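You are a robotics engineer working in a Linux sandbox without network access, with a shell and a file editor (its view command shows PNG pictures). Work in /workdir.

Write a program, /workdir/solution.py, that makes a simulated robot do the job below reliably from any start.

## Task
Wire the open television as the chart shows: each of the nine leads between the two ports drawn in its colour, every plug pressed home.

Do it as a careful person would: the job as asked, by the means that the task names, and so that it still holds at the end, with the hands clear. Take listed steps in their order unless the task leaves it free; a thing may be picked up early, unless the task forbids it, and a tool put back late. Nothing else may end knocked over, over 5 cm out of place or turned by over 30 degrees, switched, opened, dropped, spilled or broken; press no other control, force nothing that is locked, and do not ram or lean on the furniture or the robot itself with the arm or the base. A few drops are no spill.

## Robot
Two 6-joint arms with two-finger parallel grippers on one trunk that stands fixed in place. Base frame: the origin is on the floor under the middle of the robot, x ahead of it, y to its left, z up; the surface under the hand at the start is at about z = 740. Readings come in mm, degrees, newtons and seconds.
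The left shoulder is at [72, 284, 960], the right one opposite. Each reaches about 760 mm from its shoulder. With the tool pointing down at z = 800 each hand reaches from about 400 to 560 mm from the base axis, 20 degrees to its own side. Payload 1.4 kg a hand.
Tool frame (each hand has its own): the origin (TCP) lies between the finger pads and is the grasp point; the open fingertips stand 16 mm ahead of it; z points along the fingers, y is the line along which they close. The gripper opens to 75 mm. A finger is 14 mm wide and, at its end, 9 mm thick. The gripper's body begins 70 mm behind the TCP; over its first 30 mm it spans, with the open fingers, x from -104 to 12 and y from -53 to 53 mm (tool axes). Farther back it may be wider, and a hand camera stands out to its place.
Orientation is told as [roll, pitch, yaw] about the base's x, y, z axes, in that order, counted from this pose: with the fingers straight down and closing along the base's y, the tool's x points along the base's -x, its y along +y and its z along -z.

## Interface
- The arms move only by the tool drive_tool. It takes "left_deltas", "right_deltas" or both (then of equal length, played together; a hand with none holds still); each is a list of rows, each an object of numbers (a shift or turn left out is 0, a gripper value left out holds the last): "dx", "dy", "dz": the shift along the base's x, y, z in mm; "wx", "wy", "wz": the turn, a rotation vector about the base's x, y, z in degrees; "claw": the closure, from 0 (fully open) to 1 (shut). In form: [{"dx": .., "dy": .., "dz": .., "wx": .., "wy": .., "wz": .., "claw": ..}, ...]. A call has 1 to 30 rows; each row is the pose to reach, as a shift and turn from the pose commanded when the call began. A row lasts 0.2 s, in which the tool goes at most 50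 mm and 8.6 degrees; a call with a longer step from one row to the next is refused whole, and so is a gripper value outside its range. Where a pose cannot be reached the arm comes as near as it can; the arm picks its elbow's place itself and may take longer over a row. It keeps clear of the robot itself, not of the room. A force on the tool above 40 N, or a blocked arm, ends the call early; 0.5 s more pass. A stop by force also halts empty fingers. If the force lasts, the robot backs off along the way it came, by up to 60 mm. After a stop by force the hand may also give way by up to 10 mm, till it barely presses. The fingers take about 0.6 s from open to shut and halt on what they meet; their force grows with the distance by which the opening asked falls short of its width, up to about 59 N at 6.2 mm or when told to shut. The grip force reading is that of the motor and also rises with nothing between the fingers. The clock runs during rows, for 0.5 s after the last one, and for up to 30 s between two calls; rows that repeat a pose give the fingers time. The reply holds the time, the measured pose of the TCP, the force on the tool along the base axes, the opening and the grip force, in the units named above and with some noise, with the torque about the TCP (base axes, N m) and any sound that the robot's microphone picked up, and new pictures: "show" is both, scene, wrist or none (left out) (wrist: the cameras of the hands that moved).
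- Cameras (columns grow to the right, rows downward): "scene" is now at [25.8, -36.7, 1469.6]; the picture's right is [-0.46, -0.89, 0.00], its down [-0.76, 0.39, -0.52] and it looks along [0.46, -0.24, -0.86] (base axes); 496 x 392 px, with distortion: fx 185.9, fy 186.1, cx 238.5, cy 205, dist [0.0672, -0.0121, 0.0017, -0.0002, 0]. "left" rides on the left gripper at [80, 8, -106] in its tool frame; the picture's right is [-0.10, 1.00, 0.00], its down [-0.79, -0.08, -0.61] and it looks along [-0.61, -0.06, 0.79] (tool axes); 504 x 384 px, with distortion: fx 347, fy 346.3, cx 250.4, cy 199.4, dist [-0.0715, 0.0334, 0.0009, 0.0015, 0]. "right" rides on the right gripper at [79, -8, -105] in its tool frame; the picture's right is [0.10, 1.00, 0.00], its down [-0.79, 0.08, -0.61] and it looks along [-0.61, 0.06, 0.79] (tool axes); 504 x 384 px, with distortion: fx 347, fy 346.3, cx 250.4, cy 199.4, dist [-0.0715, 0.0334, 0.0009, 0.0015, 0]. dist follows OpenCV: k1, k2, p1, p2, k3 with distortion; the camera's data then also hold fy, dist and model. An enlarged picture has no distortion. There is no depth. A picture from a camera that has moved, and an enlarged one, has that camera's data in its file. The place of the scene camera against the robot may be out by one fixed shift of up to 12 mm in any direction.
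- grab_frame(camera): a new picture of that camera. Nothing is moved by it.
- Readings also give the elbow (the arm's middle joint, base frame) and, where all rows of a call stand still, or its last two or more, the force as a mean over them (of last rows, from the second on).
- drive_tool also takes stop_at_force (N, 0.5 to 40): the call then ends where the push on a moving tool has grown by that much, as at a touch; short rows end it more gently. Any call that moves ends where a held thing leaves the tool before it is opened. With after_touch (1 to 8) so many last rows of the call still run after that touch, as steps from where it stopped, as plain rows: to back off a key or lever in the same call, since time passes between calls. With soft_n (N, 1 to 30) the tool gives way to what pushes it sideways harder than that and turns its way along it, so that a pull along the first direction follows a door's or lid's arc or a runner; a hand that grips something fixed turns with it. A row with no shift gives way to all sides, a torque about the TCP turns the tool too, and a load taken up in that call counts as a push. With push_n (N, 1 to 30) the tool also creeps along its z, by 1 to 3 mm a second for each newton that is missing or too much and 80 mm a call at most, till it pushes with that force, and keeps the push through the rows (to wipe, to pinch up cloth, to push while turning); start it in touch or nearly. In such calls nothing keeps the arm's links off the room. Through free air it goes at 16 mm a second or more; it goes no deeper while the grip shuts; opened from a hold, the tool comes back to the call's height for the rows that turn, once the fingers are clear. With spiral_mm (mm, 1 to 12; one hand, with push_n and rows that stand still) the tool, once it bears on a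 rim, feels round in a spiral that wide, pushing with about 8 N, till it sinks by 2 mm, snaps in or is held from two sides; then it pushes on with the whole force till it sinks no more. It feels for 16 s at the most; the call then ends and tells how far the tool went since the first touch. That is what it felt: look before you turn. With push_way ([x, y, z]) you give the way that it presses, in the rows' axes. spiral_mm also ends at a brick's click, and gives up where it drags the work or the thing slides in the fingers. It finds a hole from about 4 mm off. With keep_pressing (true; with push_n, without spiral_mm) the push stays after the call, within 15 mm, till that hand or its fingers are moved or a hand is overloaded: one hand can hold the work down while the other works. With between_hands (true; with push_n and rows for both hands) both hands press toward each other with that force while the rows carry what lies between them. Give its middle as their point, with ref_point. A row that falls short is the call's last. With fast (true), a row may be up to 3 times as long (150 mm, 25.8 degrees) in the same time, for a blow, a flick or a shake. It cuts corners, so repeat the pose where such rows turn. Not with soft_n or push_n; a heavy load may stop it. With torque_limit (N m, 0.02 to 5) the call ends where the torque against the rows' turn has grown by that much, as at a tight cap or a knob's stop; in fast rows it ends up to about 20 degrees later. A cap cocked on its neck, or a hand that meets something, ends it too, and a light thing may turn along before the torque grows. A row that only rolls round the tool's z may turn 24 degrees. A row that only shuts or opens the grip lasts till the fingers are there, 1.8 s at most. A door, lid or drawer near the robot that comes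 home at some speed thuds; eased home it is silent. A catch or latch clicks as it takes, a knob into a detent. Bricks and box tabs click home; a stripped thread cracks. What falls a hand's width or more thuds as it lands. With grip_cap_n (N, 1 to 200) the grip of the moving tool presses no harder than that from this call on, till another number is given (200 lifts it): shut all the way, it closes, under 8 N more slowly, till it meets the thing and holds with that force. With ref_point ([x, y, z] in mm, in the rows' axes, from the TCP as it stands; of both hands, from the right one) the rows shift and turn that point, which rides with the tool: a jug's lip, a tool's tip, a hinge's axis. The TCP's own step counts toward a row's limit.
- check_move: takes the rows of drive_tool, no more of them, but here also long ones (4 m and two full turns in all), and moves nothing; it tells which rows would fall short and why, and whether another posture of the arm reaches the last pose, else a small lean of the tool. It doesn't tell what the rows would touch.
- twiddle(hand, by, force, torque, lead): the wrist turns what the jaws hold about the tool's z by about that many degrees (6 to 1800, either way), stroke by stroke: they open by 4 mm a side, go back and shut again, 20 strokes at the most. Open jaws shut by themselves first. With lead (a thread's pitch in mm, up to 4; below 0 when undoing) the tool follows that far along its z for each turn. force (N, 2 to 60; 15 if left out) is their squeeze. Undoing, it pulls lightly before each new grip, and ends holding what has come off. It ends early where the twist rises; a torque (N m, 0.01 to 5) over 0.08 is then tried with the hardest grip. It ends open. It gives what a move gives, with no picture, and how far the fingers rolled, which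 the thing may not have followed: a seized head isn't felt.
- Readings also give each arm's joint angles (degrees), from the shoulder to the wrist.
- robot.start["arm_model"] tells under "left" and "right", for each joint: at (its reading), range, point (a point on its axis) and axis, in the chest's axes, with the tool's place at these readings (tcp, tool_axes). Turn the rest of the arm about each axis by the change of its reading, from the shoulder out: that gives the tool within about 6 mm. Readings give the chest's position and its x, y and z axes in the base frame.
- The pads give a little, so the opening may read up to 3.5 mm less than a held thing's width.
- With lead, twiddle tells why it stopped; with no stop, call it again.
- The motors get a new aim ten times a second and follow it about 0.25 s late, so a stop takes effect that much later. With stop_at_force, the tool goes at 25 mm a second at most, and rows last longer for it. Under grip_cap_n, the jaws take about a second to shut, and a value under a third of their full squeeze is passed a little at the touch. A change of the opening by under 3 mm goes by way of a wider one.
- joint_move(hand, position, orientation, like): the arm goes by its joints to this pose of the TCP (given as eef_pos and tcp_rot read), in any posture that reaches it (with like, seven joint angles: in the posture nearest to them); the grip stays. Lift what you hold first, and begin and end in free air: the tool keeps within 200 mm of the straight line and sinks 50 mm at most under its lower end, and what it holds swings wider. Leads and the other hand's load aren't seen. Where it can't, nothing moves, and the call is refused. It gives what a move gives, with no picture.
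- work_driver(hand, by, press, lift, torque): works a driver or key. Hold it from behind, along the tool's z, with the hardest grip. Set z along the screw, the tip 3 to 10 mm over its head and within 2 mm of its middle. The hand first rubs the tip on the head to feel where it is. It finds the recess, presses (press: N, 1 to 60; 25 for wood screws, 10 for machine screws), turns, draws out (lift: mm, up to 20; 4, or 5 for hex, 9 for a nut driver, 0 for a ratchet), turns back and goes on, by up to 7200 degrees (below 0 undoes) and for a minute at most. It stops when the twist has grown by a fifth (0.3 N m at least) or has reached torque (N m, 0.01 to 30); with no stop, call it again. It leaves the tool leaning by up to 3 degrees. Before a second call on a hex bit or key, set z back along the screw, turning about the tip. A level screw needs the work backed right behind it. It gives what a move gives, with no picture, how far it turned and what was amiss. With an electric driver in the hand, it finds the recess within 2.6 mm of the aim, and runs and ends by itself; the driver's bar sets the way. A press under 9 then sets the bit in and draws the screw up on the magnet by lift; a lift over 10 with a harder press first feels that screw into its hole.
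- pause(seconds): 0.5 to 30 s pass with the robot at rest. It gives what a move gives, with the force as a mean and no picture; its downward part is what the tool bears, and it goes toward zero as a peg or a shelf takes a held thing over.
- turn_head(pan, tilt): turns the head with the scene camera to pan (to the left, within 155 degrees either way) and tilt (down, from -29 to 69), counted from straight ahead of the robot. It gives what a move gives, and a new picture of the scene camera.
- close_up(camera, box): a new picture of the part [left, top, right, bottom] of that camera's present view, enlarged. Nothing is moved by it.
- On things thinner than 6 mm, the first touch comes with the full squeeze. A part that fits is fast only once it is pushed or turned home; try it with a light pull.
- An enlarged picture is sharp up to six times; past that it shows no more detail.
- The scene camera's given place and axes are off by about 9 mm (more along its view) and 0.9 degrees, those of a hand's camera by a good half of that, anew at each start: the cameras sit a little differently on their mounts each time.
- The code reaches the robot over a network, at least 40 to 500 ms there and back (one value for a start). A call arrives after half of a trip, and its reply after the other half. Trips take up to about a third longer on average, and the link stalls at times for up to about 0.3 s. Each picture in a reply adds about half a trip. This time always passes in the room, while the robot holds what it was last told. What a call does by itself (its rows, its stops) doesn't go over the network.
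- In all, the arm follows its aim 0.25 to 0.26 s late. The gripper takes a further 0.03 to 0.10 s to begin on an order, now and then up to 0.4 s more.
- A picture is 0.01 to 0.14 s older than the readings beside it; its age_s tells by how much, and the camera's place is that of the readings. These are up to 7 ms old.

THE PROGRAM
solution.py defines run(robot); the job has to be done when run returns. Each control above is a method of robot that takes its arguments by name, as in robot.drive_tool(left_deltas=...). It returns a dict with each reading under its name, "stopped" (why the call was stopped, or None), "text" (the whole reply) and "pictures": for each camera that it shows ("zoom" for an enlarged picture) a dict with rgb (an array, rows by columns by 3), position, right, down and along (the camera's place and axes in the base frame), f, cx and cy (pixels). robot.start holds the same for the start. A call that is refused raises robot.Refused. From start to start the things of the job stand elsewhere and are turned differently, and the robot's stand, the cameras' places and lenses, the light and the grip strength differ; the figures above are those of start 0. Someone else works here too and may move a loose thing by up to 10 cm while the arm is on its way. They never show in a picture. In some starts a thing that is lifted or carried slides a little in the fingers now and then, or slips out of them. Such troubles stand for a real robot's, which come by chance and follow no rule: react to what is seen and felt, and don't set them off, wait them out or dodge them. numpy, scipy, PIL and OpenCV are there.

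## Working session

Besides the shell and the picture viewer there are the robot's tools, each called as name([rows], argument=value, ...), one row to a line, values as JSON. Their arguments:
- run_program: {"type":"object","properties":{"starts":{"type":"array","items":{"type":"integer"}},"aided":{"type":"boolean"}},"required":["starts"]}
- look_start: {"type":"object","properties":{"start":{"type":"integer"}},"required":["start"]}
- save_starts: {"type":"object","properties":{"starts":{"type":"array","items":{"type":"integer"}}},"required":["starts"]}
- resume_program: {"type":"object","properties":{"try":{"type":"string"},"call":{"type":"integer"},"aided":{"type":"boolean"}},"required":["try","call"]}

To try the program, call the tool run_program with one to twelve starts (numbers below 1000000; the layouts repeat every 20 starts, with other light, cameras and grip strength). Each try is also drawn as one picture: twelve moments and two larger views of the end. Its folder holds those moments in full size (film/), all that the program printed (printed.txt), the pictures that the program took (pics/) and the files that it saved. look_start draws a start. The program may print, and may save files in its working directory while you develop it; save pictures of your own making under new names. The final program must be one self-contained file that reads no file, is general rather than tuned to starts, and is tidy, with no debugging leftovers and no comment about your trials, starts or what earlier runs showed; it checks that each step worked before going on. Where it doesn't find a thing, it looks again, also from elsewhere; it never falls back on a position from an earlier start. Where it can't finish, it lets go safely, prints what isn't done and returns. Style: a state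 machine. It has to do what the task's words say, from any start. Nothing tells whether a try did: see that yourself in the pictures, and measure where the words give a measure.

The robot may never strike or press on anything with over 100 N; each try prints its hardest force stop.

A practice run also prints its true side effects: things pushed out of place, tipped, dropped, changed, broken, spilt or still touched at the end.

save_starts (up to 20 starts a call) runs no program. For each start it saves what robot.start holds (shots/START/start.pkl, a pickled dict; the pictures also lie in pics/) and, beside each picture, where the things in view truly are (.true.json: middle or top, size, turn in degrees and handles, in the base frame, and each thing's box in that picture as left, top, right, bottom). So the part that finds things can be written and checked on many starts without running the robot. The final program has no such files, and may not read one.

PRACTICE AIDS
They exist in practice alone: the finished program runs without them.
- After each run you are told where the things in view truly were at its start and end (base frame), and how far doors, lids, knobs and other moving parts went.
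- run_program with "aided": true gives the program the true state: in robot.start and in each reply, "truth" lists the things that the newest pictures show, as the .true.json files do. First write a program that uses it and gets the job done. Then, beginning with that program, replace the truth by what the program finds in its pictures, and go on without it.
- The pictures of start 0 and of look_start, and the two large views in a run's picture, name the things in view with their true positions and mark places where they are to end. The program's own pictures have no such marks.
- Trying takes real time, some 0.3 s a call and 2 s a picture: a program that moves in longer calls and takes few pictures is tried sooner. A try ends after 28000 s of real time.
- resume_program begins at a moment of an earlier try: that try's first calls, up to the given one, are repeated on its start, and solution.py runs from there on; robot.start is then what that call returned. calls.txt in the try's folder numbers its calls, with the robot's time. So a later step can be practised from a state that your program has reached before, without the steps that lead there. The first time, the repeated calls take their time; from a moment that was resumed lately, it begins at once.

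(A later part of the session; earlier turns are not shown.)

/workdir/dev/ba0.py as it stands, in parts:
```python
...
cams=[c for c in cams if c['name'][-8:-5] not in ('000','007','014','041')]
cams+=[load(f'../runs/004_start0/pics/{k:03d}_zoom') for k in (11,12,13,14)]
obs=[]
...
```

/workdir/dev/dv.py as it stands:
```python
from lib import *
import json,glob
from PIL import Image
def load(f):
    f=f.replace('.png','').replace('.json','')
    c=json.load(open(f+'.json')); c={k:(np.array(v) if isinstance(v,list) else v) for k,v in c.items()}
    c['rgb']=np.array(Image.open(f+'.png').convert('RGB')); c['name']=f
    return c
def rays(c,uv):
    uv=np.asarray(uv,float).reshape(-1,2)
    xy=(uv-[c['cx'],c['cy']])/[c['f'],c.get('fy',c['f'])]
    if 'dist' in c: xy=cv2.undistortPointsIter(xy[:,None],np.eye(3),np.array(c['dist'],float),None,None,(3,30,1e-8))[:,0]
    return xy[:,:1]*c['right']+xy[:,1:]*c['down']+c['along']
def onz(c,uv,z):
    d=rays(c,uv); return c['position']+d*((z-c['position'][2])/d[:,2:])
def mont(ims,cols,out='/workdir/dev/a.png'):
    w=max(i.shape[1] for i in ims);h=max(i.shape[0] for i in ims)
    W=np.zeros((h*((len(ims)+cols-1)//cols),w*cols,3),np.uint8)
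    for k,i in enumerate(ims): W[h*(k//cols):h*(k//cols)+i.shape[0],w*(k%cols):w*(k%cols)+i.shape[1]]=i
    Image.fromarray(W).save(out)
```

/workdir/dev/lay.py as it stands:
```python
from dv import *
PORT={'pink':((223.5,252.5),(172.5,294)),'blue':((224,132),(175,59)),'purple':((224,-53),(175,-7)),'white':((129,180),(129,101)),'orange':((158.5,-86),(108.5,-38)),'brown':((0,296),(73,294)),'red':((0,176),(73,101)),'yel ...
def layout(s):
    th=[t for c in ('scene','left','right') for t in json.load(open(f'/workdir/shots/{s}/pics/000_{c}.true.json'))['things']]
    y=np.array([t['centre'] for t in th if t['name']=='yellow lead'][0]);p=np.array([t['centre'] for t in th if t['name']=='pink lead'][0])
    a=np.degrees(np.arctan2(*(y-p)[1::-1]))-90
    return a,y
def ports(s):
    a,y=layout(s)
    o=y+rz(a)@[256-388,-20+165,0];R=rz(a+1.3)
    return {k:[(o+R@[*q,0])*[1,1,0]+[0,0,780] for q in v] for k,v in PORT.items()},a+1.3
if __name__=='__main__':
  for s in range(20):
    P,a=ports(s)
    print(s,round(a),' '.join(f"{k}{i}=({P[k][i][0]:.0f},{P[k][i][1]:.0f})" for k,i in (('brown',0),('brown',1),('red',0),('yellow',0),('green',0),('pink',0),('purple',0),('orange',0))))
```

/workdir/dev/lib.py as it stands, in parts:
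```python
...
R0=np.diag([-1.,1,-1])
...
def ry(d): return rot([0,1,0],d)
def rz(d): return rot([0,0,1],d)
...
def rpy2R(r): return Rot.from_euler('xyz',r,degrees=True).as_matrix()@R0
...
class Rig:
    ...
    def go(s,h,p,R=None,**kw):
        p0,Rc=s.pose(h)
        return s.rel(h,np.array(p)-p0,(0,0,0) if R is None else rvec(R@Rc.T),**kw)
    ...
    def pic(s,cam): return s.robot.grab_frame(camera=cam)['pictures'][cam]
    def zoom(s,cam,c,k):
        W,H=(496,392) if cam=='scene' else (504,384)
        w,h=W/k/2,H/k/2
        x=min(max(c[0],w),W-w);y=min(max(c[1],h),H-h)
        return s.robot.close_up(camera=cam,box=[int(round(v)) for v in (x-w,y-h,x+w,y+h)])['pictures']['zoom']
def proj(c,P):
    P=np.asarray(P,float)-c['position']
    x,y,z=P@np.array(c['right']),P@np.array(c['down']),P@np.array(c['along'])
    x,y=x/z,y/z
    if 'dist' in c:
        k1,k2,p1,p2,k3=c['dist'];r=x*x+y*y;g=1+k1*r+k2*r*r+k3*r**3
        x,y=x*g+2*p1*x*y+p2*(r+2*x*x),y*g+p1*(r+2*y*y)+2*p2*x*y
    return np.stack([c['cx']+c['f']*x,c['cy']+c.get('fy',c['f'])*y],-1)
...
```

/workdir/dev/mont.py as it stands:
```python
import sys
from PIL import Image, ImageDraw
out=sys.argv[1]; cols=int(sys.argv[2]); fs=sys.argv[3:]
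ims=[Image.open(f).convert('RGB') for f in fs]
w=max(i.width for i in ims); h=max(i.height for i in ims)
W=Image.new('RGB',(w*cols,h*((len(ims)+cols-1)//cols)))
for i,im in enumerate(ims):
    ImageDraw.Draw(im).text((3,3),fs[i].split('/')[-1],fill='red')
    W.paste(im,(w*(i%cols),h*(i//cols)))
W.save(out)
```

View /workdir/dev/a.png

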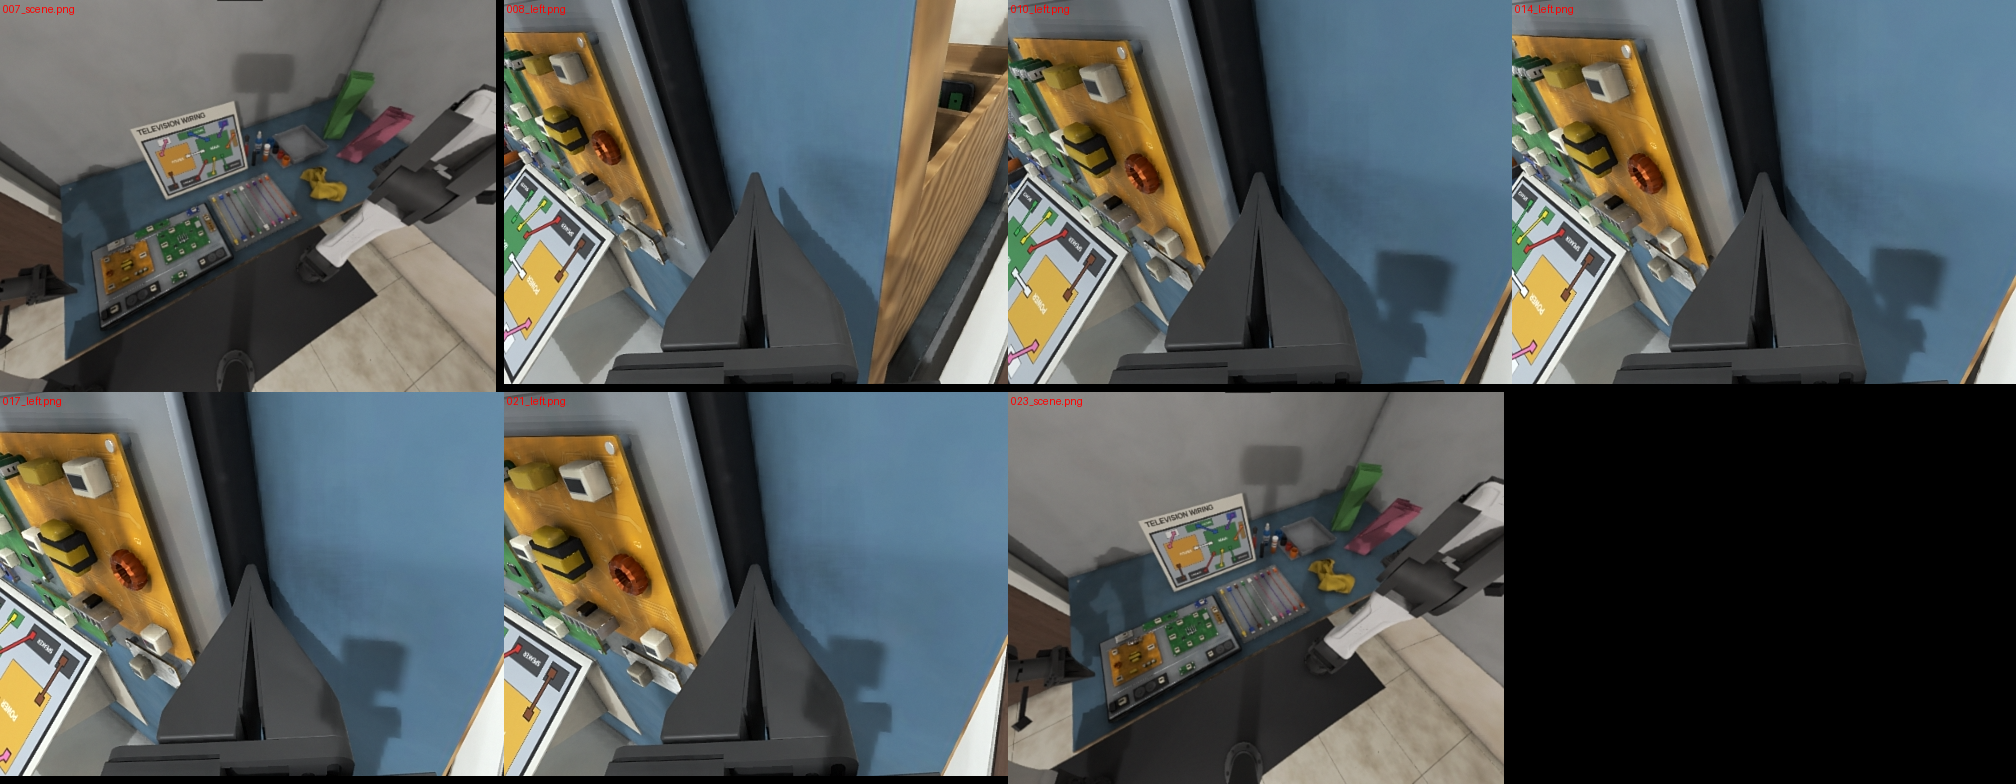

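```bash
cd /workdir/dev; cat > e7.py <<'E'
def run(robot):
    g=Rig(robot)
    g.go('left',[300,250,1000]); g.go('left',[100,580,1000])
    h='right'
    for p,R in (([330,-150,860],R0),([400,-130,870],ry(15)@R0),([330,-60,900],ry(20)@R0),([380,-100,900],rz(60)@R0),([420,-230,900],rz(90)@R0),([340,-200,930],rz(50)@ry(10)@R0),([330,30,900],ry(10)@R0),([420,0,880],R0)):
        g.go(h,p,R,claw=0,hold=3); g.pic(h)
    R=ry(30)@R0
    g.go(h,[300,-182,800],R,hold=3); c=g.pic(h)
    for y in (-165,-200,-235): g.zoom(h,proj(c,[275,y,750]),4.5)
    g.go(h,[290,-20,830],R); g.go(h,[285,-20,810],R,hold=3); c=g.pic(h); g.zoom(h,proj(c,[256,-20,780]),4)
    g.go(h,[340,-20,830],R0); g.go(h,[330,-15,815],R0,hold=3); c=g.pic(h); g.zoom(h,proj(c,[329,-13,780]),4)
    R=rz(90)@ry(-25)@R0
    g.go(h,[330,-160,840],R); g.go(h,[290,-150,785],R,hold=3); c=g.pic(h); g.zoom(h,proj(c,[275,-165,750]),4.5)
    g.go(h,[330,-160,850],R)
    g.go(h,[330,-15,850],R); g.go(h,[330,-5,820],R,hold=3); c=g.pic(h); g.zoom(h,proj(c,[329,-13,775]),4)
E
cat lib.py e7.py > ../solution.py
```

```text
(no output)
```

run_program(starts=[0])

```text
start 0: the program ran to its end; ended at 49 s after 40 calls; force stops 0; side effects: none; picture: runs/011_start0/film.png
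truly, at the start (base frame, mm): yellow lead middle [388.0, -165.0, 746.0]; yellow plug middle [275.0, -165.0, 748.0], turned -90.0 degrees; yellow plug middle [501.0, -165.0, 748.0], turned -90.0 degrees; blue lead middle [388.0, -200.0, 746.0]; blue plug middle [275.0, -200.0, 748.0], turned -90.0 degrees; blue plug middle [501.0, -200.0, 748.0], turned -90.0 degrees; brown lead middle [388.0, -235.0, 746.0]; brown plug middle [275.0, -235.0, 748.0], turned -90.0 degrees; brown plug middle [501.0, -235.0, 748.0], turned -90.0 degrees; green lead middle [388.0, -270.0, 746.0]; green plug middle [275.0, -270.0, 748.0], turned -90.0 degrees; green plug middle [501.0, -270.0, 748.0], turned -90.0 degrees; white lead middle [388.0, -305.0, 746.0]; white plug middle [275.0, -305.0, 748.0], turned -90.0 degrees; white plug middle [501.0, -305.0, 748.0], turned -90.0 degrees; pink lead middle [388.0, -340.0, 746.0]
truly, at the end (base frame, mm): yellow lead middle [388.0, -165.0, 746.0]; yellow plug middle [275.0, -165.0, 748.0], turned -90.0 degrees; yellow plug middle [501.0, -165.0, 748.0], turned -90.0 degrees; blue lead middle [388.0, -200.0, 746.0]; blue plug middle [275.0, -200.0, 748.0], turned -90.0 degrees; brown lead middle [388.0, -235.0, 746.0]; brown plug middle [275.0, -235.0, 748.0], turned -90.0 degrees; green lead middle [388.0, -270.0, 746.0]; green plug middle [275.0, -270.0, 748.0], turned -90.0 degrees; white lead middle [388.0, -305.0, 746.0]; white plug middle [275.0, -305.0, 748.0], turned -90.0 degrees; white plug middle [501.0, -305.0, 748.0], turned -90.0 degrees; pink lead middle [388.0, -340.0, 746.0]; pink plug middle [501.0, -340.0, 748.0], turned -90.0 degrees; purple lead middle [388.0, -375.0, 746.0]; purple plug middle [501.0, -375.0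, 748.0], turned -90.0 degrees
0.0, 95.7, 80.8, 90.5, -73.4] 
 t=8.5 right p=[328.0, -150.9, 860.8] r=[0.6, 0.2, 0.2] F=[-1.4, -1.1, 0.0] w=75.1 gf=0.0 q=[25.3, 21.4, 0.0, 107.0, 51.6, 89.4, 25.1] 
 t=10.5 right p=[400.9, -128.2, 871.6] r=[-1.0, 14.4, -0.2] F=[-4.1, -0.1, -0.5] w=75.1 gf=0.0 q=[22.3, 51.5, 0.0, 59.3, 82.9, 85.5, 21.8] 
 t=12.8 right p=[332.3, -64.6, 895.6] r=[0.4, 20.3, 0.1] F=[1.3, -0.2, -0.3] w=75.1 gf=0.1 q=[32.3, 46.5, 0.0, 65.2, 85.5, 79.0, 30.6] 
 t=16.3 right p=[379.7, -96.7, 899.0] r=[0.4, 0.4, 59.7] F=[1.2, 1.4, 0.5] w=75.1 gf=0.0 q=[35.1, 34.9, 0.0, 77.5, 68.1, 89.8, -24.6] 
 t=18.7 right p=[419.5, -229.0, 901.0] r=[-0.1, -0.2, 90.2] F=[1.3, 0.6, 0.4] w=75.1 gf=0.1 q=[17.7, 24.9, 0.0, 92.2, 62.8, 89.9, -72.5] 
 t=21.4 right p=[339.3, -200.0, 928.9] r=[0.0, 10.1, 50.2] F=[1.1, 0.2, -0.4] w=75.1 gf=0.0 q=[25.5, 23.4, 0.0, 90.5, 75.3, 94.2, -24.3] 
 t=24.4 right p=[333.1, 28.3, 904.8] r=[-0.1, 9.3, 0.2] F=[-0.8, -2.1, 0.7] w=75.1 gf=0.1 q=[43.7, 53.6, 0.0, 45.9, 87.3, 83.7, 43.2] 
 t=26.7 right p=[416.6, 0.0, 878.0] r=[0.0, 0.6, -0.4] F=[1.1, 0.4, 0.3] w=75.1 gf=0.1 q=[36.7, 61.4, 0.0, 35.1, 83.9, 89.6, 37.1] 
 t=29.8 right p=[305.4, -180.9, 803.1] r=[-0.2, 29.6, -0.1] F=[0.3, 0.2, 0.3] w=75.1 gf=0.2 q=[18.1, 47.7, 0.0, 91.7, 69.1, 81.3, 15.9] 
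 t=32.8 right p=[288.4, -19.4, 830.0] r=[0.1, 30.0, 0.2] F=[-5.9, -4.8, 1.4] w=75.1 gf=0.1 q=[38.8, 56.9, 0.0, 66.5, 80.8, 71.7, 34.6] 
 t=34.2 right p=[286.8, -19.3, 812.2] r=[0.1, 30.0, 0.2] F=[0.8, 0.6, 0.0] w=75.1 gf=0.2 q=[38.9, 58.3, 0.0, 68.0, 77.8, 71.7, 34.8] 
 t=36.2 right p=[335.4, -21.9, 823.2] r=[-0.2, 1.1, -0.1] F=[0.7, 1.0, 0.7] w=75.1 gf=0.0 q=[40.8, 41.3, 0.0, 84.8, 54.9, 89.4, 40.9] 
 t=37.7 right p=[330.5, -13.8, 817.5] r=[0.2, -0.4, 0.1] F=[0.8, 0.5, -0.1] w=75.1 gf=0.0 q=[42.4, 40.8, 0.0, 86.7, 52.0, 90.1, 42.3] 
 t=41.7 right p=[329.1, -159.8, 838.3] r=[-0.2, -25.3, 89.8] F=[1.0, 1.6, -1.1] w=75.1 gf=0.0 q=[22.0, 10.1, 0.0, 127.3, 32.2, 66.8, -65.6] 
 t=43.5 right p=[291.3, -149.0, 788.5] r=[-0.1, -25.5, 89.9] F=[0.3, -0.3, 1.3] w=75.1 gf=0.1 q=[27.3, 12.3, 0.0, 139.7, 15.5, 67.6, -60.1] 
 t=45.2 right p=[326.7, -162.7, 845.8] r=[1.0, -24.4, 89.7] F=[-0.1, 0.3, -2.1] w=75.1 gf=0.1 q=[22.0, 9.6, 0.0, 125.6, 36.0, 67.1, -66.2] 
 t=46.9 right p=[334.6, -15.5, 851.4] r=[-0.5, -25.2, 90.5] F=[-2.8, -2.5, -0.1] w=75.1 gf=0.0 q=[42.8, 23.2, 0.0, 106.9, 32.0, 72.0, -44.7] 
 t=48.5 right p=[330.1, -4.2, 822.4] r=[-0.5, -25.4, 90.1] F=[0.7, 0.1, 0.6] w=75.1 gf=0.0 q=[44.5, 26.9, 0.0, 108.9, 25.4, 72.6, -42.6]
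```

```bash
cd /workdir; d=$(ls -d runs/*/ | tail -1); python3 dev/mont.py dev/a.png 4 $(ls $d/pics/*zoom.png | grep -v 000_); ls $d/pics/*.png | xargs -n1 basename | xargs
```

```text
000_left.png 000_right.png 000_scene.png 005_right.png 007_right.png 010_right.png 012_right.png 015_right.png 017_right.png 020_right.png 022_right.png 025_right.png 026_zoom.png 027_zoom.png 028_zoom.png 031_right.png 032_zoom.png 036_right.png 037_zoom.png 041_right.png 042_zoom.png 047_right.png 048_zoom.png
```

View /workdir/dev/a.png

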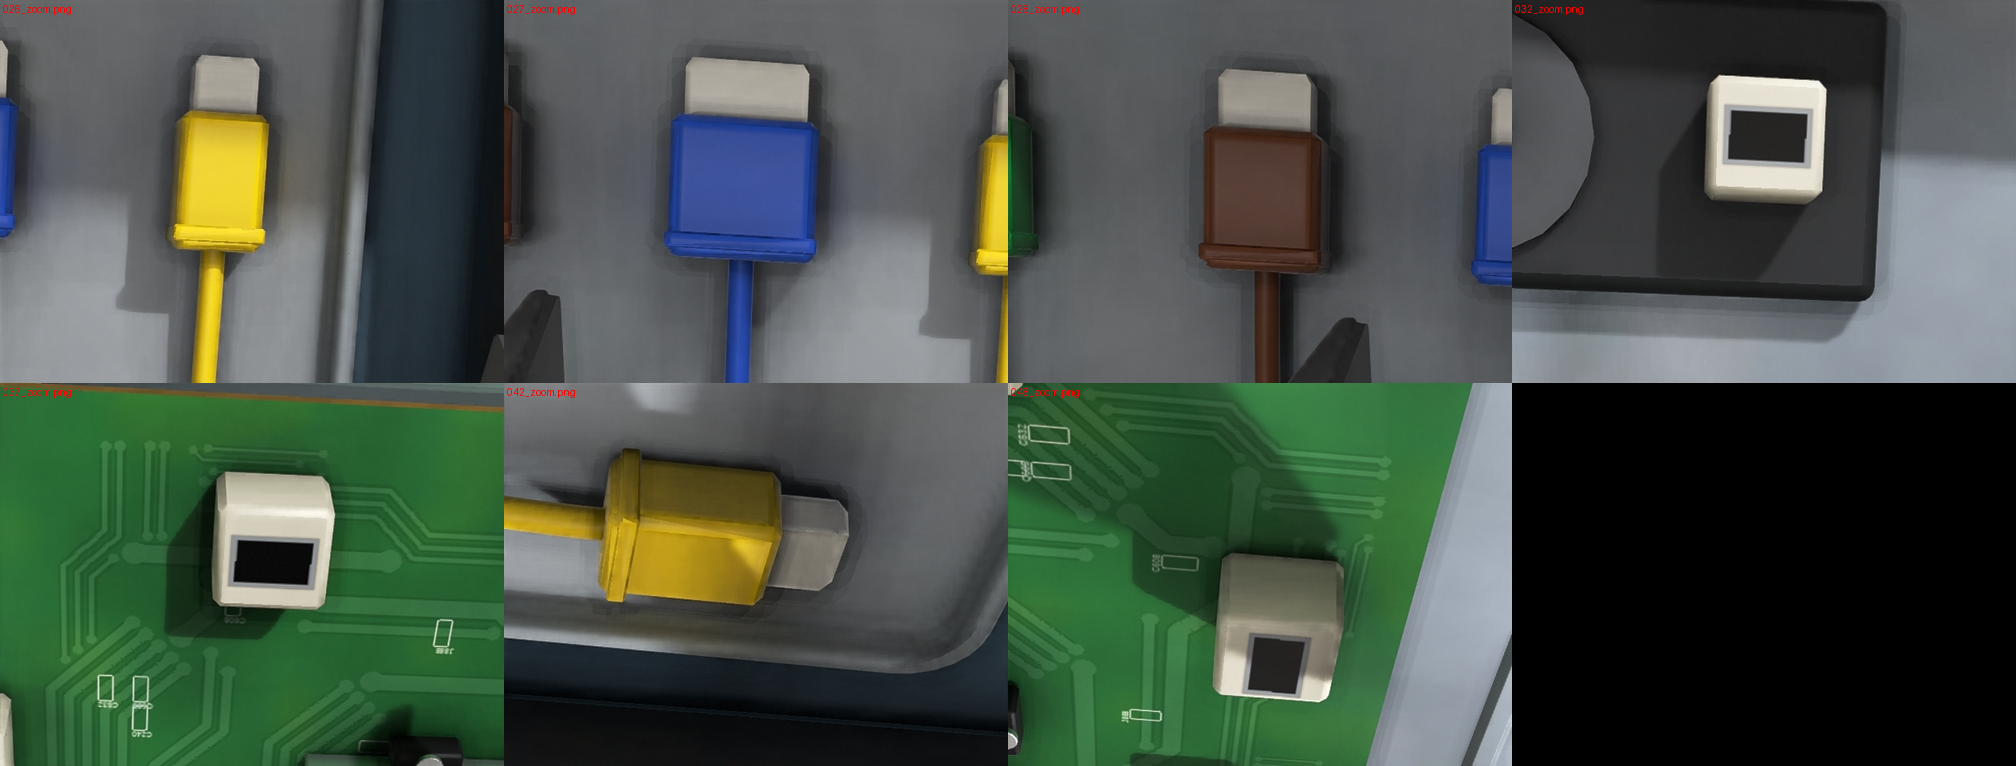

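```bash
cd /workdir/dev; cat > ba1.py <<'E'
from dv import *
from lay import PORT
from scipy.optimize import least_squares
from scipy import ndimage as ni
N=[k+str(i) for k in PORT for i in (0,1)]; P=np.array([[*PORT[k][i],0] for k in PORT for i in (0,1)],float)
RT=rz(1.3); OT=np.array([256,-20,780.])
def totv(c):
    c=dict(c); c['position']=RT.T@(c['position']-OT)
    for k in ('right','down','along'): c[k]=RT.T@c[k]
    return c
def slots(c):
    out=[]; g=c['rgb'].min(2).astype(np.float32); g=cv2.resize(g,None,fx=3,fy=3,interpolation=cv2.INTER_CUBIC)
    for th in (130,110,150,170,90,200,70):
        cs,hi=cv2.findContours((g>th).astype(np.uint8),cv2.RETR_CCOMP,cv2.CHAIN_APPROX_NONE)
        for k,cn in enumerate(cs):
            if hi[0,k,3]<0: continue
            A=cv2.contourArea(cn)
            if A<150 or A/cv2.contourArea(cv2.convexHull(cn))<.93: continue
            M=cv2.moments(cn);p=(np.array([M['m10'],M['m01']])/M['m00']+.5)/3-.5
            if all(np.linalg.norm(p-o)>4 for o in out): out.append(p)
    return np.array(out).reshape(-1,2)
def moved(c,x):
    R=Rot.from_rotvec(np.radians(x[3:])).as_matrix();c=dict(c)
    c['position']=c['position']+x[:3]
    for k in ('right','down','along'): c[k]=R@c[k]
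    return c
if __name__=='__main__':
  fs=[f'../runs/006_start0/pics/{k:03d}_left' for k in (20,22,24,27,29,31,34,37)]+[f'../runs/011_start0/pics/{k:03d}_right' for k in (5,7,10,12,15,17,20,22,31,36,47)]+[f'../runs/004_start0/pics/{k:03d}_zoom' for k in (11,12,13,14)]
  cams=[];obs=[]
  for f in fs:
    c=totv(load(f)); s=slots(c)
    if len(s)<4: continue
    X=onz(c,s,0); d=X[:,None,:2]-P[None,:,:2]
    cand=d[np.linalg.norm(d,axis=2)<35]
    if not len(cand): continue
    best=max(cand,key=lambda o:(np.linalg.norm(d-o,axis=2)<11).sum())
    D=np.linalg.norm(d-best,axis=2); o=[(len(cams),j,s[D[:,j].argmin()]) for j in range(18) if D[:,j].min()<14]
    if len(o)>=4: cams.append(c);obs+=o
    print(f[-20:],len(o),best)
  def res(x):
    Q=np.c_[x[:36].reshape(-1,2),np.zeros(18)];C=x[36:].reshape(-1,6);cs=[moved(c,k) for c,k in zip(cams,C)]
    r=np.concatenate([(proj(cs[i],Q[j])-u)/.2 for i,j,u in obs])
    return np.r_[r,(C/[8,8,8,3,3,3]).ravel(),(Q-P).ravel()/30,Q[N.index('green0'),:2]*10,(Q[N.index('green1'),0]-Q[N.index('brown1'),0])*10]
  s=least_squares(res,np.r_[P[:,:2].ravel(),np.zeros(6*len(cams))],loss='soft_l1')
  r=abs(s.fun[:2*len(obs)])*.2;print(np.median(r),np.sort(r)[-8:])
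  Q=s.x[:36].reshape(-1,2);print(dict(zip(N,Q.round(2).tolist())))
  cams=[moved(c,k) for c,k in zip(cams,s.x[36:].reshape(-1,6))]
  print(s.x[36:].reshape(-1,6))
  pickle.dump((N,Q,cams),open('ba1.pkl','wb'))
  xs=np.arange(260,-40,-1/3);ys=np.arange(350,-130,-1/3);G=np.stack(np.broadcast_arrays(xs[:,None],ys[None,:],-10.),-1)
  st=[]
  for c in cams:
    uv=proj(c,G).astype(np.float32); im=cv2.remap(c['rgb'],uv[...,0],uv[...,1],cv2.INTER_CUBIC).astype(np.float32)
    d=G-c['position'];ok=(uv[...,0]>0)&(uv[...,0]<495)&(uv[...,1]>0)&(uv[...,1]<383)&(d@c['along']>.7*np.linalg.norm(d,axis=2))
    if 'dist' in c: ok&=(uv[...,1]<145)|((abs(uv[...,0]-252)<75)&(uv[...,1]<330))
    im[~ok]=np.nan; st.append(im)
  Image.fromarray(np.nan_to_num(np.nanmedian(st,0)).astype(np.uint8)).save('a.png')
E
python3 ba1.py 2>&1 | grep -v -i warn | tail -28
```

```text
tart0/pics/022_right 5 [-6.57 -6.03]
tart0/pics/031_right 4 [-7.99 -7.43]
tart0/pics/036_right 4 [-3.28 -2.77]
tart0/pics/047_right 7 [-1.97  1.94]
start0/pics/011_zoom 3 [-21.55   6.76]
start0/pics/012_zoom 11 [-21.66   7.63]
start0/pics/014_zoom 6 [-20.76   7.05]
0.03372451388512587 [0.27 0.31 0.37 0.7  0.79 1.35 1.67 6.02]
{'pink0': [215.56, 244.8], 'pink1': [166.39, 285.01], 'blue0': [215.74, 128.55], 'blue1': [168.61, 58.18], 'purple0': [215.99, -50.19], 'purple1': [168.77, -6.02], 'white0': [124.34, 174.69], 'white1': [124.4, 98.4], 'orange0': [152.78, -82.29], 'orange1': [104.52, -36.13], 'brown0': [-0.05, 286.79], 'brown1': [70.31, 285.02], 'red0': [-0.09, 170.4], 'red1': [70.2, 98.33], 'yellow0': [-4.03, 80.25], 'yellow1': [70.27, 52.12], 'green0': [-0.0, 0.0], 'green1': [70.32, 5.95]}
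[[  4.94  12.82  -4.53   1.     2.52  -3.03]
 [  0.82  13.03  -8.16   1.07   2.55  -3.25]
 [  1.64  10.76  -2.24  -0.39   2.73  -3.14]
 [  1.78  11.71  -3.01   0.2    2.58  -2.94]
 [  0.04   9.22  -1.75  -0.76   2.56  -3.28]
 [ -0.45   9.8   -2.35  -1.     2.2   -3.34]
 [  3.99  12.76  -4.01   0.76   2.53  -2.91]
 [  0.69  -4.35   6.17   2.41  -0.82  -0.79]
 [  2.83  -4.9    6.37   2.18  -0.48  -1.17]
 [ -0.5   -8.43   2.64   2.39   0.41  -0.34]
 [ -6.94 -14.84   3.09   3.48  -2.16  -0.4 ]
 [ -0.85  -6.42   2.84   2.76  -0.42  -0.9 ]
 [  0.78  -3.89   6.37   1.96   0.08  -0.72]
 [ -2.3   -3.8    6.61   2.09   0.27  -0.19]
 [  9.42  -3.33   6.74   0.95   0.79  -1.58]
 [ -3.08  -5.12   8.15   1.54   0.64  -0.6 ]
 [  2.36 -15.05   0.43   1.75   0.68   0.49]
 [ 20.43  -2.05 -20.39  -0.48  -0.49  -0.07]
 [ 17.35  -1.25 -22.13  -0.54  -0.76  -0.1 ]]
```

View /workdir/dev/a.png

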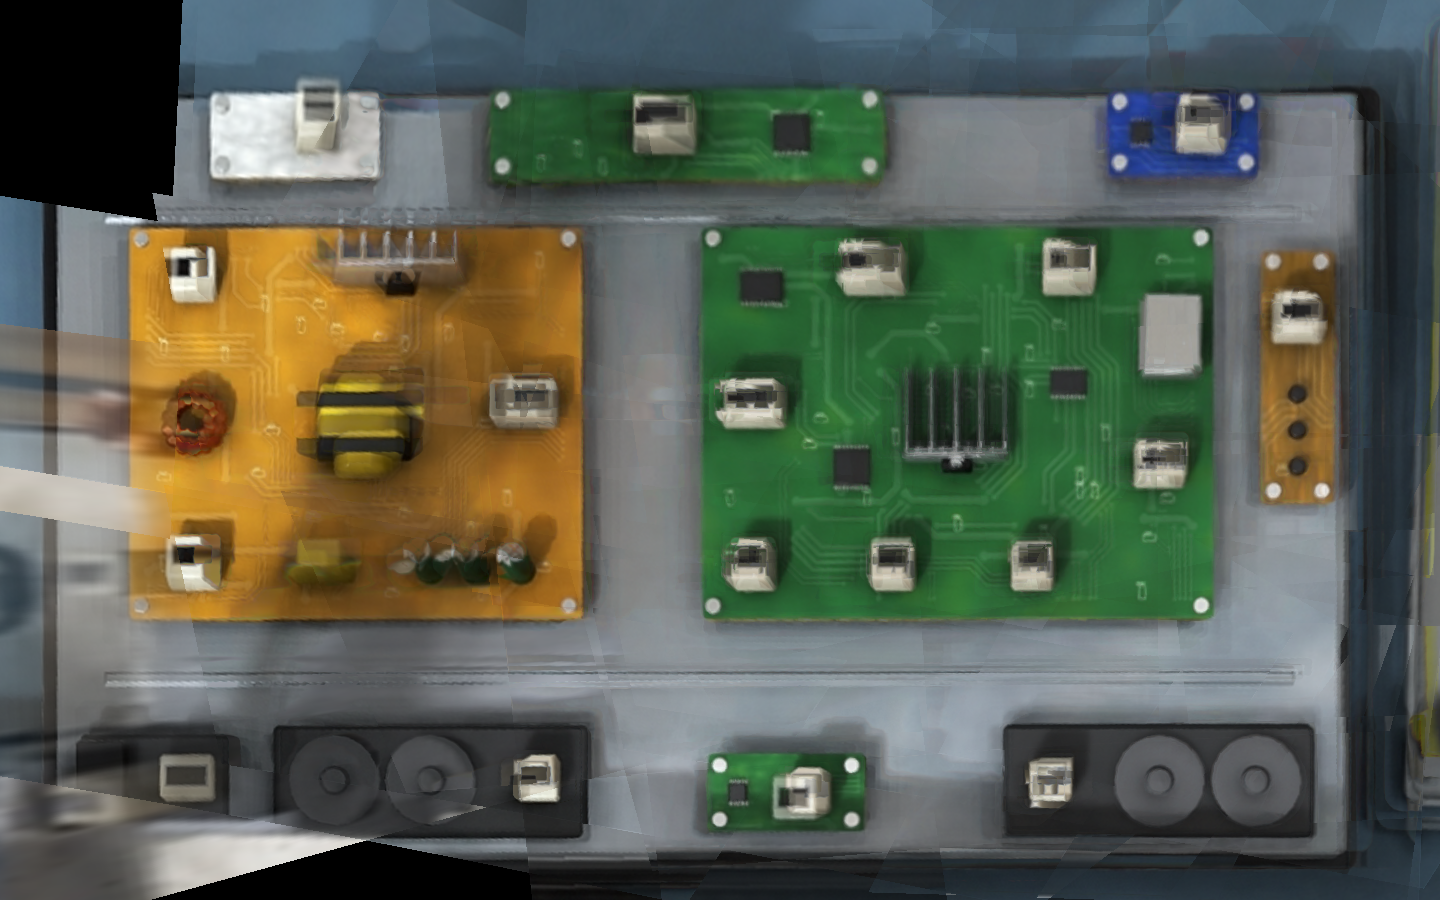

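```bash
cd /workdir/dev; cat > t.py <<'E'
from dv import *
ims=[]
for f in ('011_start0/pics/015_right','005_start0/pics/007_right','006_start0/pics/031_left','009_start0/pics/169_left'):
    im=load('../runs/'+f)['rgb'][130:]; im=(255*(im/255.)**.6).astype(np.uint8); im=cv2.resize(im,None,fx=2,fy=2,interpolation=cv2.INTER_CUBIC)
    for x in range(0,504,50): cv2.line(im,(2*x,0),(2*x,8),(255,0,0)); cv2.putText(im,str(x),(2*x+2,20),0,.4,(255,0,0)); 
    for y in range(150,384,50):
        cv2.putText(im,str(y),(2,2*(y-130)),0,.4,(255,0,0))
        for x in range(0,504,50): cv2.circle(im,(2*x,2*(y-130)),1,(255,0,0),-1)
    ims.append(im)
mont(ims,2)
E
python3 t.py
```

```text
(no output)
```

View /workdir/dev/a.png

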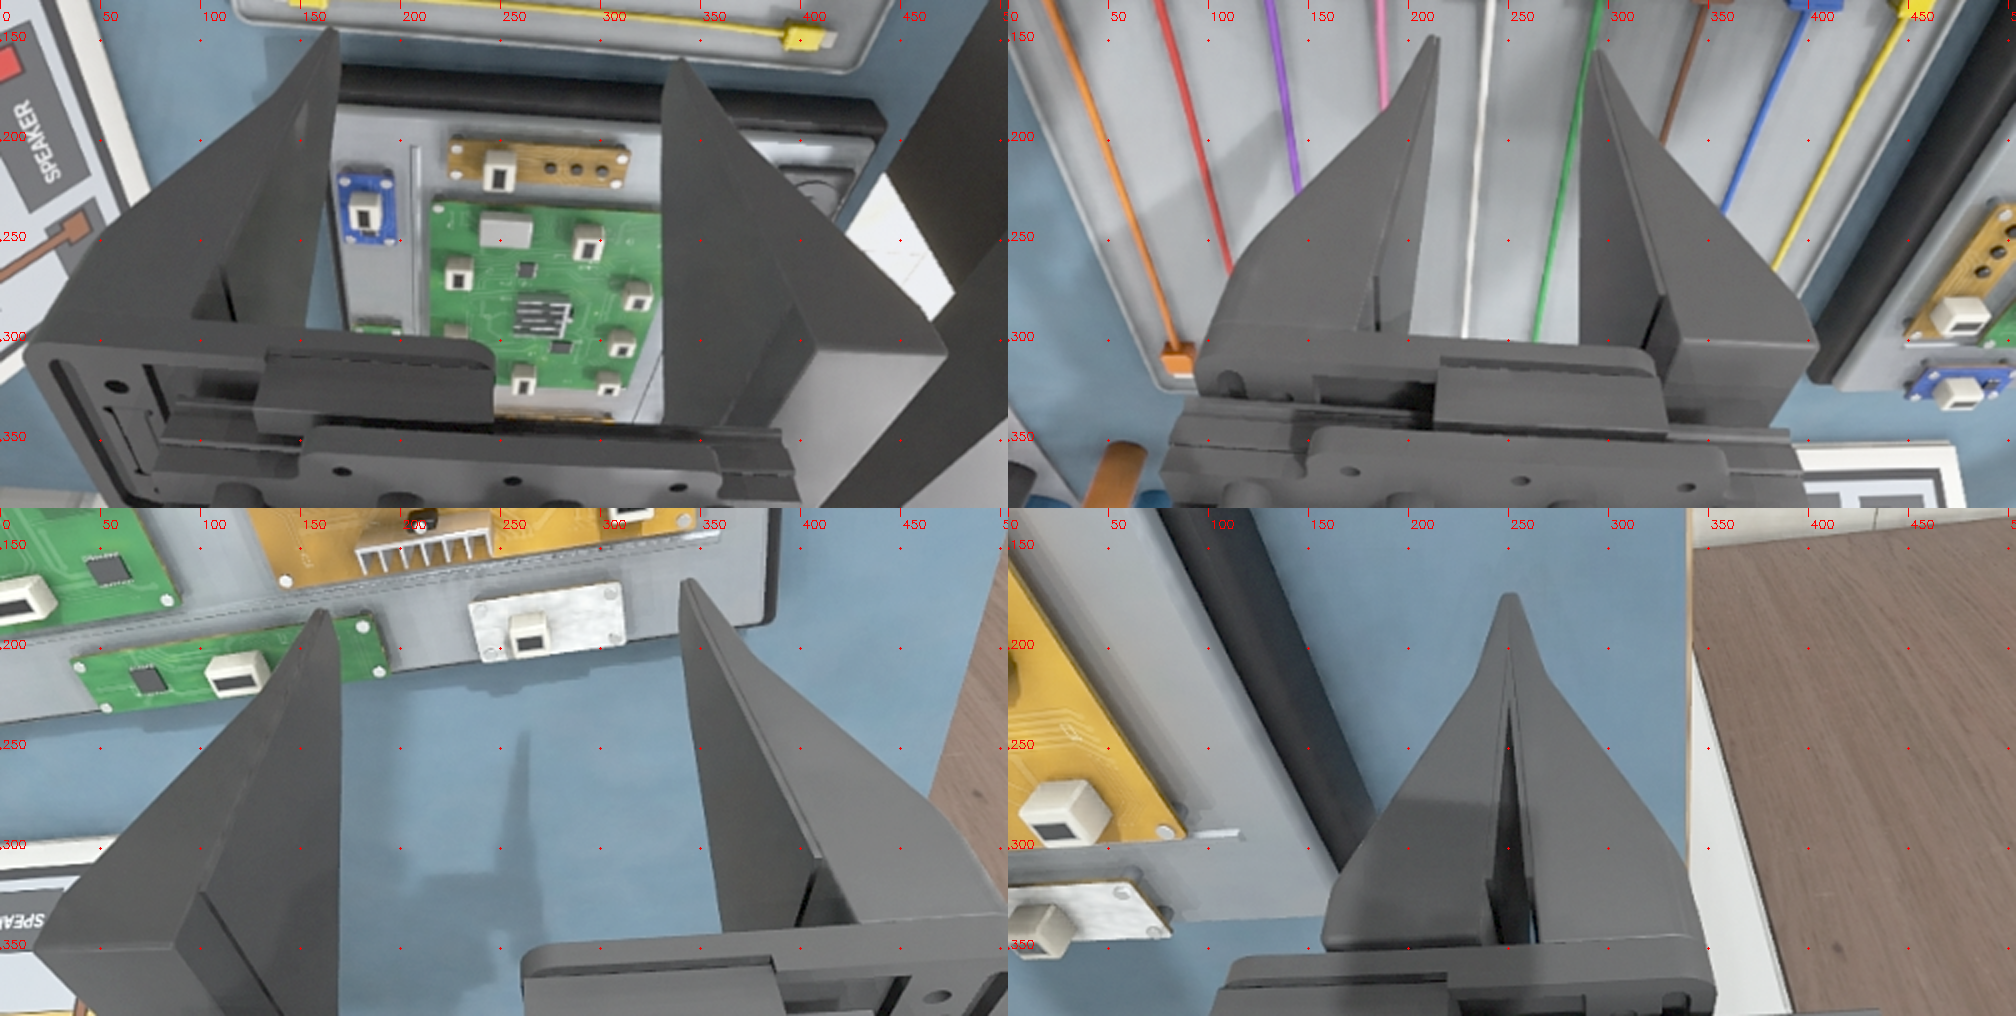

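```bash
cd /workdir/dev; cat > p1_geom.py <<'E'
import cv2
import numpy as np
from scipy.spatial.transform import Rotation

# ---------------------------------------------------------------- geometry
# Poses are 4 x 4 matrices; lengths are in mm and angles in degrees.

UP = np.array([0.0, 0.0, 1.0])


def pose(p=(0, 0, 0), R=None):
    T = np.eye(4)
    T[:3, 3] = p
    if R is not None:
        T[:3, :3] = R
    return T


def turn(vector):
    """The rotation matrix of a rotation vector."""
    return Rotation.from_rotvec(np.radians(vector)).as_matrix()


def turn_of(R):
    return np.degrees(Rotation.from_matrix(R).as_rotvec())


def rx(a):
    c, s = np.cos(np.radians(a)), np.sin(np.radians(a))
    return np.array([[1, 0, 0], [0, c, -s], [0, s, c]])


def ry(a):
    c, s = np.cos(np.radians(a)), np.sin(np.radians(a))
    return np.array([[c, 0, s], [0, 1, 0], [-s, 0, c]])


def rz(a):
    c, s = np.cos(np.radians(a)), np.sin(np.radians(a))
    return np.array([[c, -s, 0], [s, c, 0], [0, 0, 1]])


def inv(T):
    return pose(-T[:3, :3].T @ T[:3, 3], T[:3, :3].T)


def apply(T, points):
    return np.asarray(points, float) @ T[:3, :3].T + T[:3, 3]


def norm(v):
    return np.linalg.norm(v, axis=-1)


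def unit(v):
    v = np.asarray(v, float)
    return v / np.maximum(norm(v), 1e-9)[..., None]


def heading(v):
    return np.degrees(np.arctan2(v[1], v[0]))


def wrap(a):
    return (a + 180) % 360 - 180


def nudge(x, about):
    """The motion that shifts by x[:3] and turns by x[3:] about a point."""
    R = turn(x[3:])
    return pose(about - R @ about + x[:3], R)


class Picture:
    """A picture with its camera. Points are given in the base frame as that camera's readings have it."""

    def __init__(self, data):
        self.rgb = np.asarray(data["rgb"])
        self.size = np.array(self.rgb.shape[1::-1])
        axes = np.column_stack([data["right"], data["down"], data["along"]])
        self.T = pose(data["position"], Rotation.from_matrix(axes).as_matrix())
        self.f = np.array([data["f"], data.get("fy", data["f"])], float)
        self.c = np.array([data["cx"], data["cy"]], float)
        self.dist = np.array(data.get("dist", np.zeros(5)), float)
        self.log = np.log(cv2.GaussianBlur(self.rgb.astype(np.float32), (0, 0), 0.7) + 12)

    @property
    def eye(self):
        return self.T[:3, 3]

    def project(self, points):
        q = (np.asarray(points, float) - self.eye) @ self.T[:3, :3]
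        depth = np.maximum(q[..., 2], 1e-3)
        x, y = np.clip(q[..., 0] / depth, -2, 2), np.clip(q[..., 1] / depth, -2, 2)
        if self.dist.any():
            k1, k2, p1, p2, k3 = self.dist
            r = x * x + y * y
            g = 1 + r * (k1 + r * (k2 + r * k3))
            x, y = x * g + 2 * p1 * x * y + p2 * (r + 2 * x * x), y * g + p1 * (r + 2 * y * y) + 2 * p2 * x * y
        return np.stack([x, y], -1) * self.f + self.c

    def rays(self, pixels):
        xy = (np.asarray(pixels, float).reshape(-1, 2) - self.c) / self.f
        if self.dist.any():
            xy = cv2.undistortPointsIter(xy[:, None], np.eye(3), self.dist, None, None, (3, 30, 1e-8))[:, 0]
        return unit(np.c_[xy, np.ones(len(xy))] @ self.T[:3, :3].T)

    def on_plane(self, pixels, frame, z):
        """Where the pixels' rays meet the level z of a frame, in that frame."""
        eye, rays = apply(inv(frame), self.eye), self.rays(pixels) @ frame[:3, :3]
        return eye + rays * ((z - eye[2]) / np.minimum(rays[:, 2:], -1e-3))

    def inside(self, uv, margin=0):
        return ((uv >= margin) & (uv <= self.size - 1 - margin)).all(-1)


def sample(image, uv):
    """The image's values at pixels of any array shape."""
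    flat = np.asarray(uv, np.float32).reshape(-1, 2)
    count, width = len(flat), 1024
    flat = np.concatenate([flat, np.zeros((-count % width or width, 2), np.float32)]).reshape(-1, width, 2)
    out = cv2.remap(image, flat, None, cv2.INTER_LINEAR, borderMode=cv2.BORDER_REPLICATE)
    return out.reshape(-1, *image.shape[2:])[:count].reshape(uv.shape[:-1] + image.shape[2:])


class Edges:
    """Points on a model's edges: place, tangent, outward direction and the step in log colour from outside to inside."""

    def __init__(self):
        self.rows = []

    def line(self, a, b, out, step, gap, trim=0.0, tag=0):
        a, b = np.array(a, float), np.array(b, float)
        length = norm(b - a) - 2 * trim
        count = max(int(round(length / gap)), 1)
        for k in range(count):
            along = trim + length * (k + 0.5) / count
            self.rows.append(np.r_[a + unit(b - a) * along, unit(b - a), out, step, tag])

    def rectangle(self, x0, x1, y0, y1, z, step, gap, trim, tag=0):
        self.line((x0, y0, z), (x0, y1, z), (-1, 0, 0), step, gap, trim, tag)
        self.line((x1, y0, z), (x1, y1, z), (1, 0, 0), step, gap, trim, tag)
        self.line((x0, y0, z), (x1, y0, z), (0, -1, 0), step, gap, trim, tag)
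        self.line((x0, y1, z), (x1, y1, z), (0, 1, 0), step, gap, trim, tag)

    def done(self):
        return np.array(self.rows)


def edge_pixels(pic, T, edges):
    """The pixels of a model's edge points and their outward normals in the picture."""
    P = apply(T, edges[:, :3])
    uv = pic.project(P)
    along = unit(pic.project(P + 0.2 * edges[:, 3:6] @ T[:3, :3].T) - uv)
    normal = along[:, ::-1] * [1, -1]
    outward = pic.project(P + 0.2 * edges[:, 6:9] @ T[:3, :3].T) - uv
    return uv, normal * np.where((normal * outward).sum(1) < 0, -1, 1)[:, None]


def seek_edges(pic, uv, normal, step, reach):
    """Looks along each normal for the expected colour step. Gives the offset in pixels and the step's strength."""
    offsets = np.arange(-reach - 2, reach + 3.0)
    side = normal[:, None, ::-1] * [1, -1]
    line = uv[:, None] + offsets[None, :, None] * normal[:, None]
    colours = sum(sample(pic.log, line + k * side) for k in (-1, 0, 1)) / 3
    profile = np.einsum("nkc,nc->nk", colours, step)
    slope = profile[:, :-2] - profile[:, 2:]
    near = 1 - 0.5 * (offsets[2:-2] / (reach + 1)) ** 2
    peak = (slope[:, 1:-1] >= slope[:, :-2]) & (slope[:, 1:-1] >= slope[:, 2:])
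    best = (np.where(peak, np.sqrt(np.maximum(slope[:, 1:-1], 0)), 0) * near).argmax(1)
    rows = np.arange(len(uv))
    a, b, c = slope[rows, best], slope[rows, best + 1], slope[rows, best + 2]
    fine = np.clip(0.5 * (a - c) / np.minimum(a - 2 * b + c, -1e-6), -0.5, 0.5)
    return offsets[best + 2] + fine, np.where(peak[rows, best], b, 0)


def fit_edges(views, T, edges, spread, reaches, about=None, prior=None, floor=0.06):
    """Moves a model's pose T till its edges lie on those of the pictures.

    views: (picture, frame, visible) triples. T is given in that frame, and visible(pixels, T) tells
    which edge points show. spread: how far each of the six freedoms (model axes) may be from the
    prior. Gives the pose, the share of the edge points found, and the uncertainty of each freedom.
    """
    about = edges[:, :3].mean(0) if about is None else np.array(about, float)
    prior = T if prior is None else prior
    spread = np.maximum(np.array(spread, float), 1e-3)
    share, doubt = 0.0, spread
    for reach in reaches:
        J, miss, weight, looked = [], [], [], 0
        for pic, frame, visible in views:
            uv, normal = edge_pixels(pic, frame @ T, edges)
            use = pic.inside(uv, 3) & visible(uv, T)
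            if not use.any():
                continue
            uv, normal, part = uv[use], normal[use], edges[use]
            offset, strength = seek_edges(pic, uv, normal, part[:, 9:12], reach)
            moved = [pic.project(apply(frame @ T @ nudge(d, about), part[:, :3])) for d in 0.05 * np.eye(6)]
            J.append(np.stack([((m - uv) * normal).sum(1) / 0.05 for m in moved], 1))
            miss.append(offset)
            weight.append(np.clip(strength / floor - 1, 0, 1))
            looked += len(uv)
        if looked < 6:
            return T, 0.0, spread
        J, miss, weight = np.concatenate(J), np.concatenate(miss), np.concatenate(weight)
        away = inv(prior) @ T
        away = np.r_[apply(away, about) - about, turn_of(away[:3, :3])]
        x, noise = np.zeros(6), max(reach / 2.5, 1.0)
        for scale in (2.0, 1.4, 1.0, 0.7, 0.5, 0.5):
            w = weight / (1 + ((miss - J @ x) / (scale * noise)) ** 2) ** 2 / noise ** 2
            H = J.T @ (J * w[:, None]) + np.diag(spread ** -2.0)
            x = np.linalg.solve(H, J.T @ (w * miss) - away / spread ** 2)
        T = T @ nudge(x, about)
        share = float((weight * (abs(miss - J @ x) < 1.5 * noise)).sum() / looked)
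        doubt = np.sqrt(np.diag(np.linalg.inv(H)))
    return T, share, doubt
E
cat > fing.py <<'E'
from dv import load,mont,pickle,rpy2R
from p1_geom import *
from scipy.optimize import least_squares
np.set_printoptions(precision=2,suppress=True,linewidth=170)
def cam(hand):
    s=1 if hand=='left' else -1
    d=pickle.load(open('../shots/0/start.pkl','rb')); p=Picture(d['pictures'][hand])
    p.T=inv(pose(d[hand+'_eef_pos'],rpy2R(d[hand+'_tcp_rot'])))@p.T
    return p
C={h:cam(h) for h in ('left','right')}
print(C['left'].T,C['right'].T)
# name, side(-1 image left), width, hand, pixel
O=[('B',-1,0,'left',(247,172.5)),('B',1,0,'left',(254.5,172.3)),('C',-1,0,'left',(233,214)),('C',1,0,'left',(270,213)),('D',-1,0,'left',(164,320)),('D',1,0,'left',(335,303)),('E',-1,0,'left',(157,346)),
('B',-1,75,'left',(158,181)),('B',1,75,'left',(347,165)),('C',1,75,'left',(376,205)),('D',1,75,'left',(466,281)),('E',-1,75,'left',(16,351)),('D',-1,75,'left',(35,322)),
('B',-1,75,'right',(162,143.5)),('B',1,75,'right',(343,160)),('C',-1,75,'right',(137,178)),('D',-1,75,'right',(45,247)),('E',1,75,'right',(473,306)),
('B',-1,33.3,'right',(210.5,148)),('B',1,33.3,'right',(296,155)),('C',-1,33.3,'right',(190,186)),('C',1,33.3,'right',(314,194)),('D',-1,33.3,'right',(113,258)),('D',1,33.3,'right',(394,278)),('E',1,33.3,'right',(404,303)),
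('G',-1,75,'left',(101,322)),('G',1,75,'left',(410,304)),('G',-1,0,'left',(240,316)),('G',1,0,'left',(260,316)),('G',-1,33.3,'right',(185,268)),('G',1,33.3,'right',(327,277)),('G',-1,75,'right',(111,263)),
('R',-1,75,'left',(261,353)),('R',-1,0,'left',(112,358)),('R',-1,75,'right',(243,303)),('R',-1,33.3,'right',(319,307))]
names='BCDEG'
def res(x):
    V=dict(zip(names,x[:15].reshape(-1,3)));off={'left':x[15:18],'right':x[18:21]}
    r=[C[h].project((V[n]+[0,w/2,0])*[1,s,1]+off[h])-u for n,s,w,h,u in O if n!='R']
    return np.r_[np.ravel(r),(V['B'][[0,2]]-[6,16])*10]
s=least_squares(res,np.r_[6,2,16,7,7,-3,10,22,-45,12,22,-55,10,2,-45,np.zeros(6)],loss='soft_l1')
print(s.x[:21].reshape(-1,3),abs(s.fun).mean())
x=s.x
for h,off,pts in (('left',x[15:18],[(-1,75,(165,181)),(-1,75,(170,200)),(-1,75,(171,250)),(-1,75,(170,300)),(-1,75,(169,380)),(1,75,(340,167)),(1,75,(340,185)),(1,75,(349,250)),(1,75,(361,342))]),('right',x[18:21],[(-1,75,(170,162)),(-1,75,(153,295)),(1,75,(331,177)),(1,75,(332,340))])):
    for sd,w,u in pts:
        e=C[h].eye-off;r=C[h].rays(u)[0];print(h,sd,e+r*(sd*w/2-e[1])/r[1])
E
python3 fing.py
```

```text
[[  -0.1    -0.79   -0.61   79.72]
 [   1.     -0.08   -0.06    7.87]
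 [   0.     -0.61    0.79 -106.2 ]
 [   0.      0.      0.      1.  ]] [[   0.1    -0.79   -0.61   78.93]
 [   1.      0.08    0.06   -7.7 ]
 [  -0.     -0.61    0.79 -104.37]
 [   0.      0.      0.      1.  ]]
[[  6.     1.74  16.  ]
 [  3.32   6.91  -7.43]
 [  6.39  22.76 -49.48]
 [  6.37  23.17 -58.81]
 [  6.73   2.7  -51.61]
 [ -4.22   0.12  -2.96]
 [ -1.66   1.15  10.21]] 1.4318300230725538
left -1 [  2.72 -37.5   20.01]
left -1 [ -7.1  -37.5   19.14]
left -1 [-21.71 -37.5    2.24]
left -1 [-33.03 -37.5  -15.69]
left -1 [-49.59 -37.5  -41.38]
left 1 [ 2.66 37.5  19.78]
left 1 [-5.12 37.5  17.61]
left 1 [-21.35  37.5   -5.2 ]
left 1 [-41.98  37.5  -33.79]
right -1 [ -5.89 -37.5   21.17]
right -1 [-40.7  -37.5  -26.73]
right 1 [-6.14 37.5  19.87]
right 1 [-48.28  37.5  -38.25]
```

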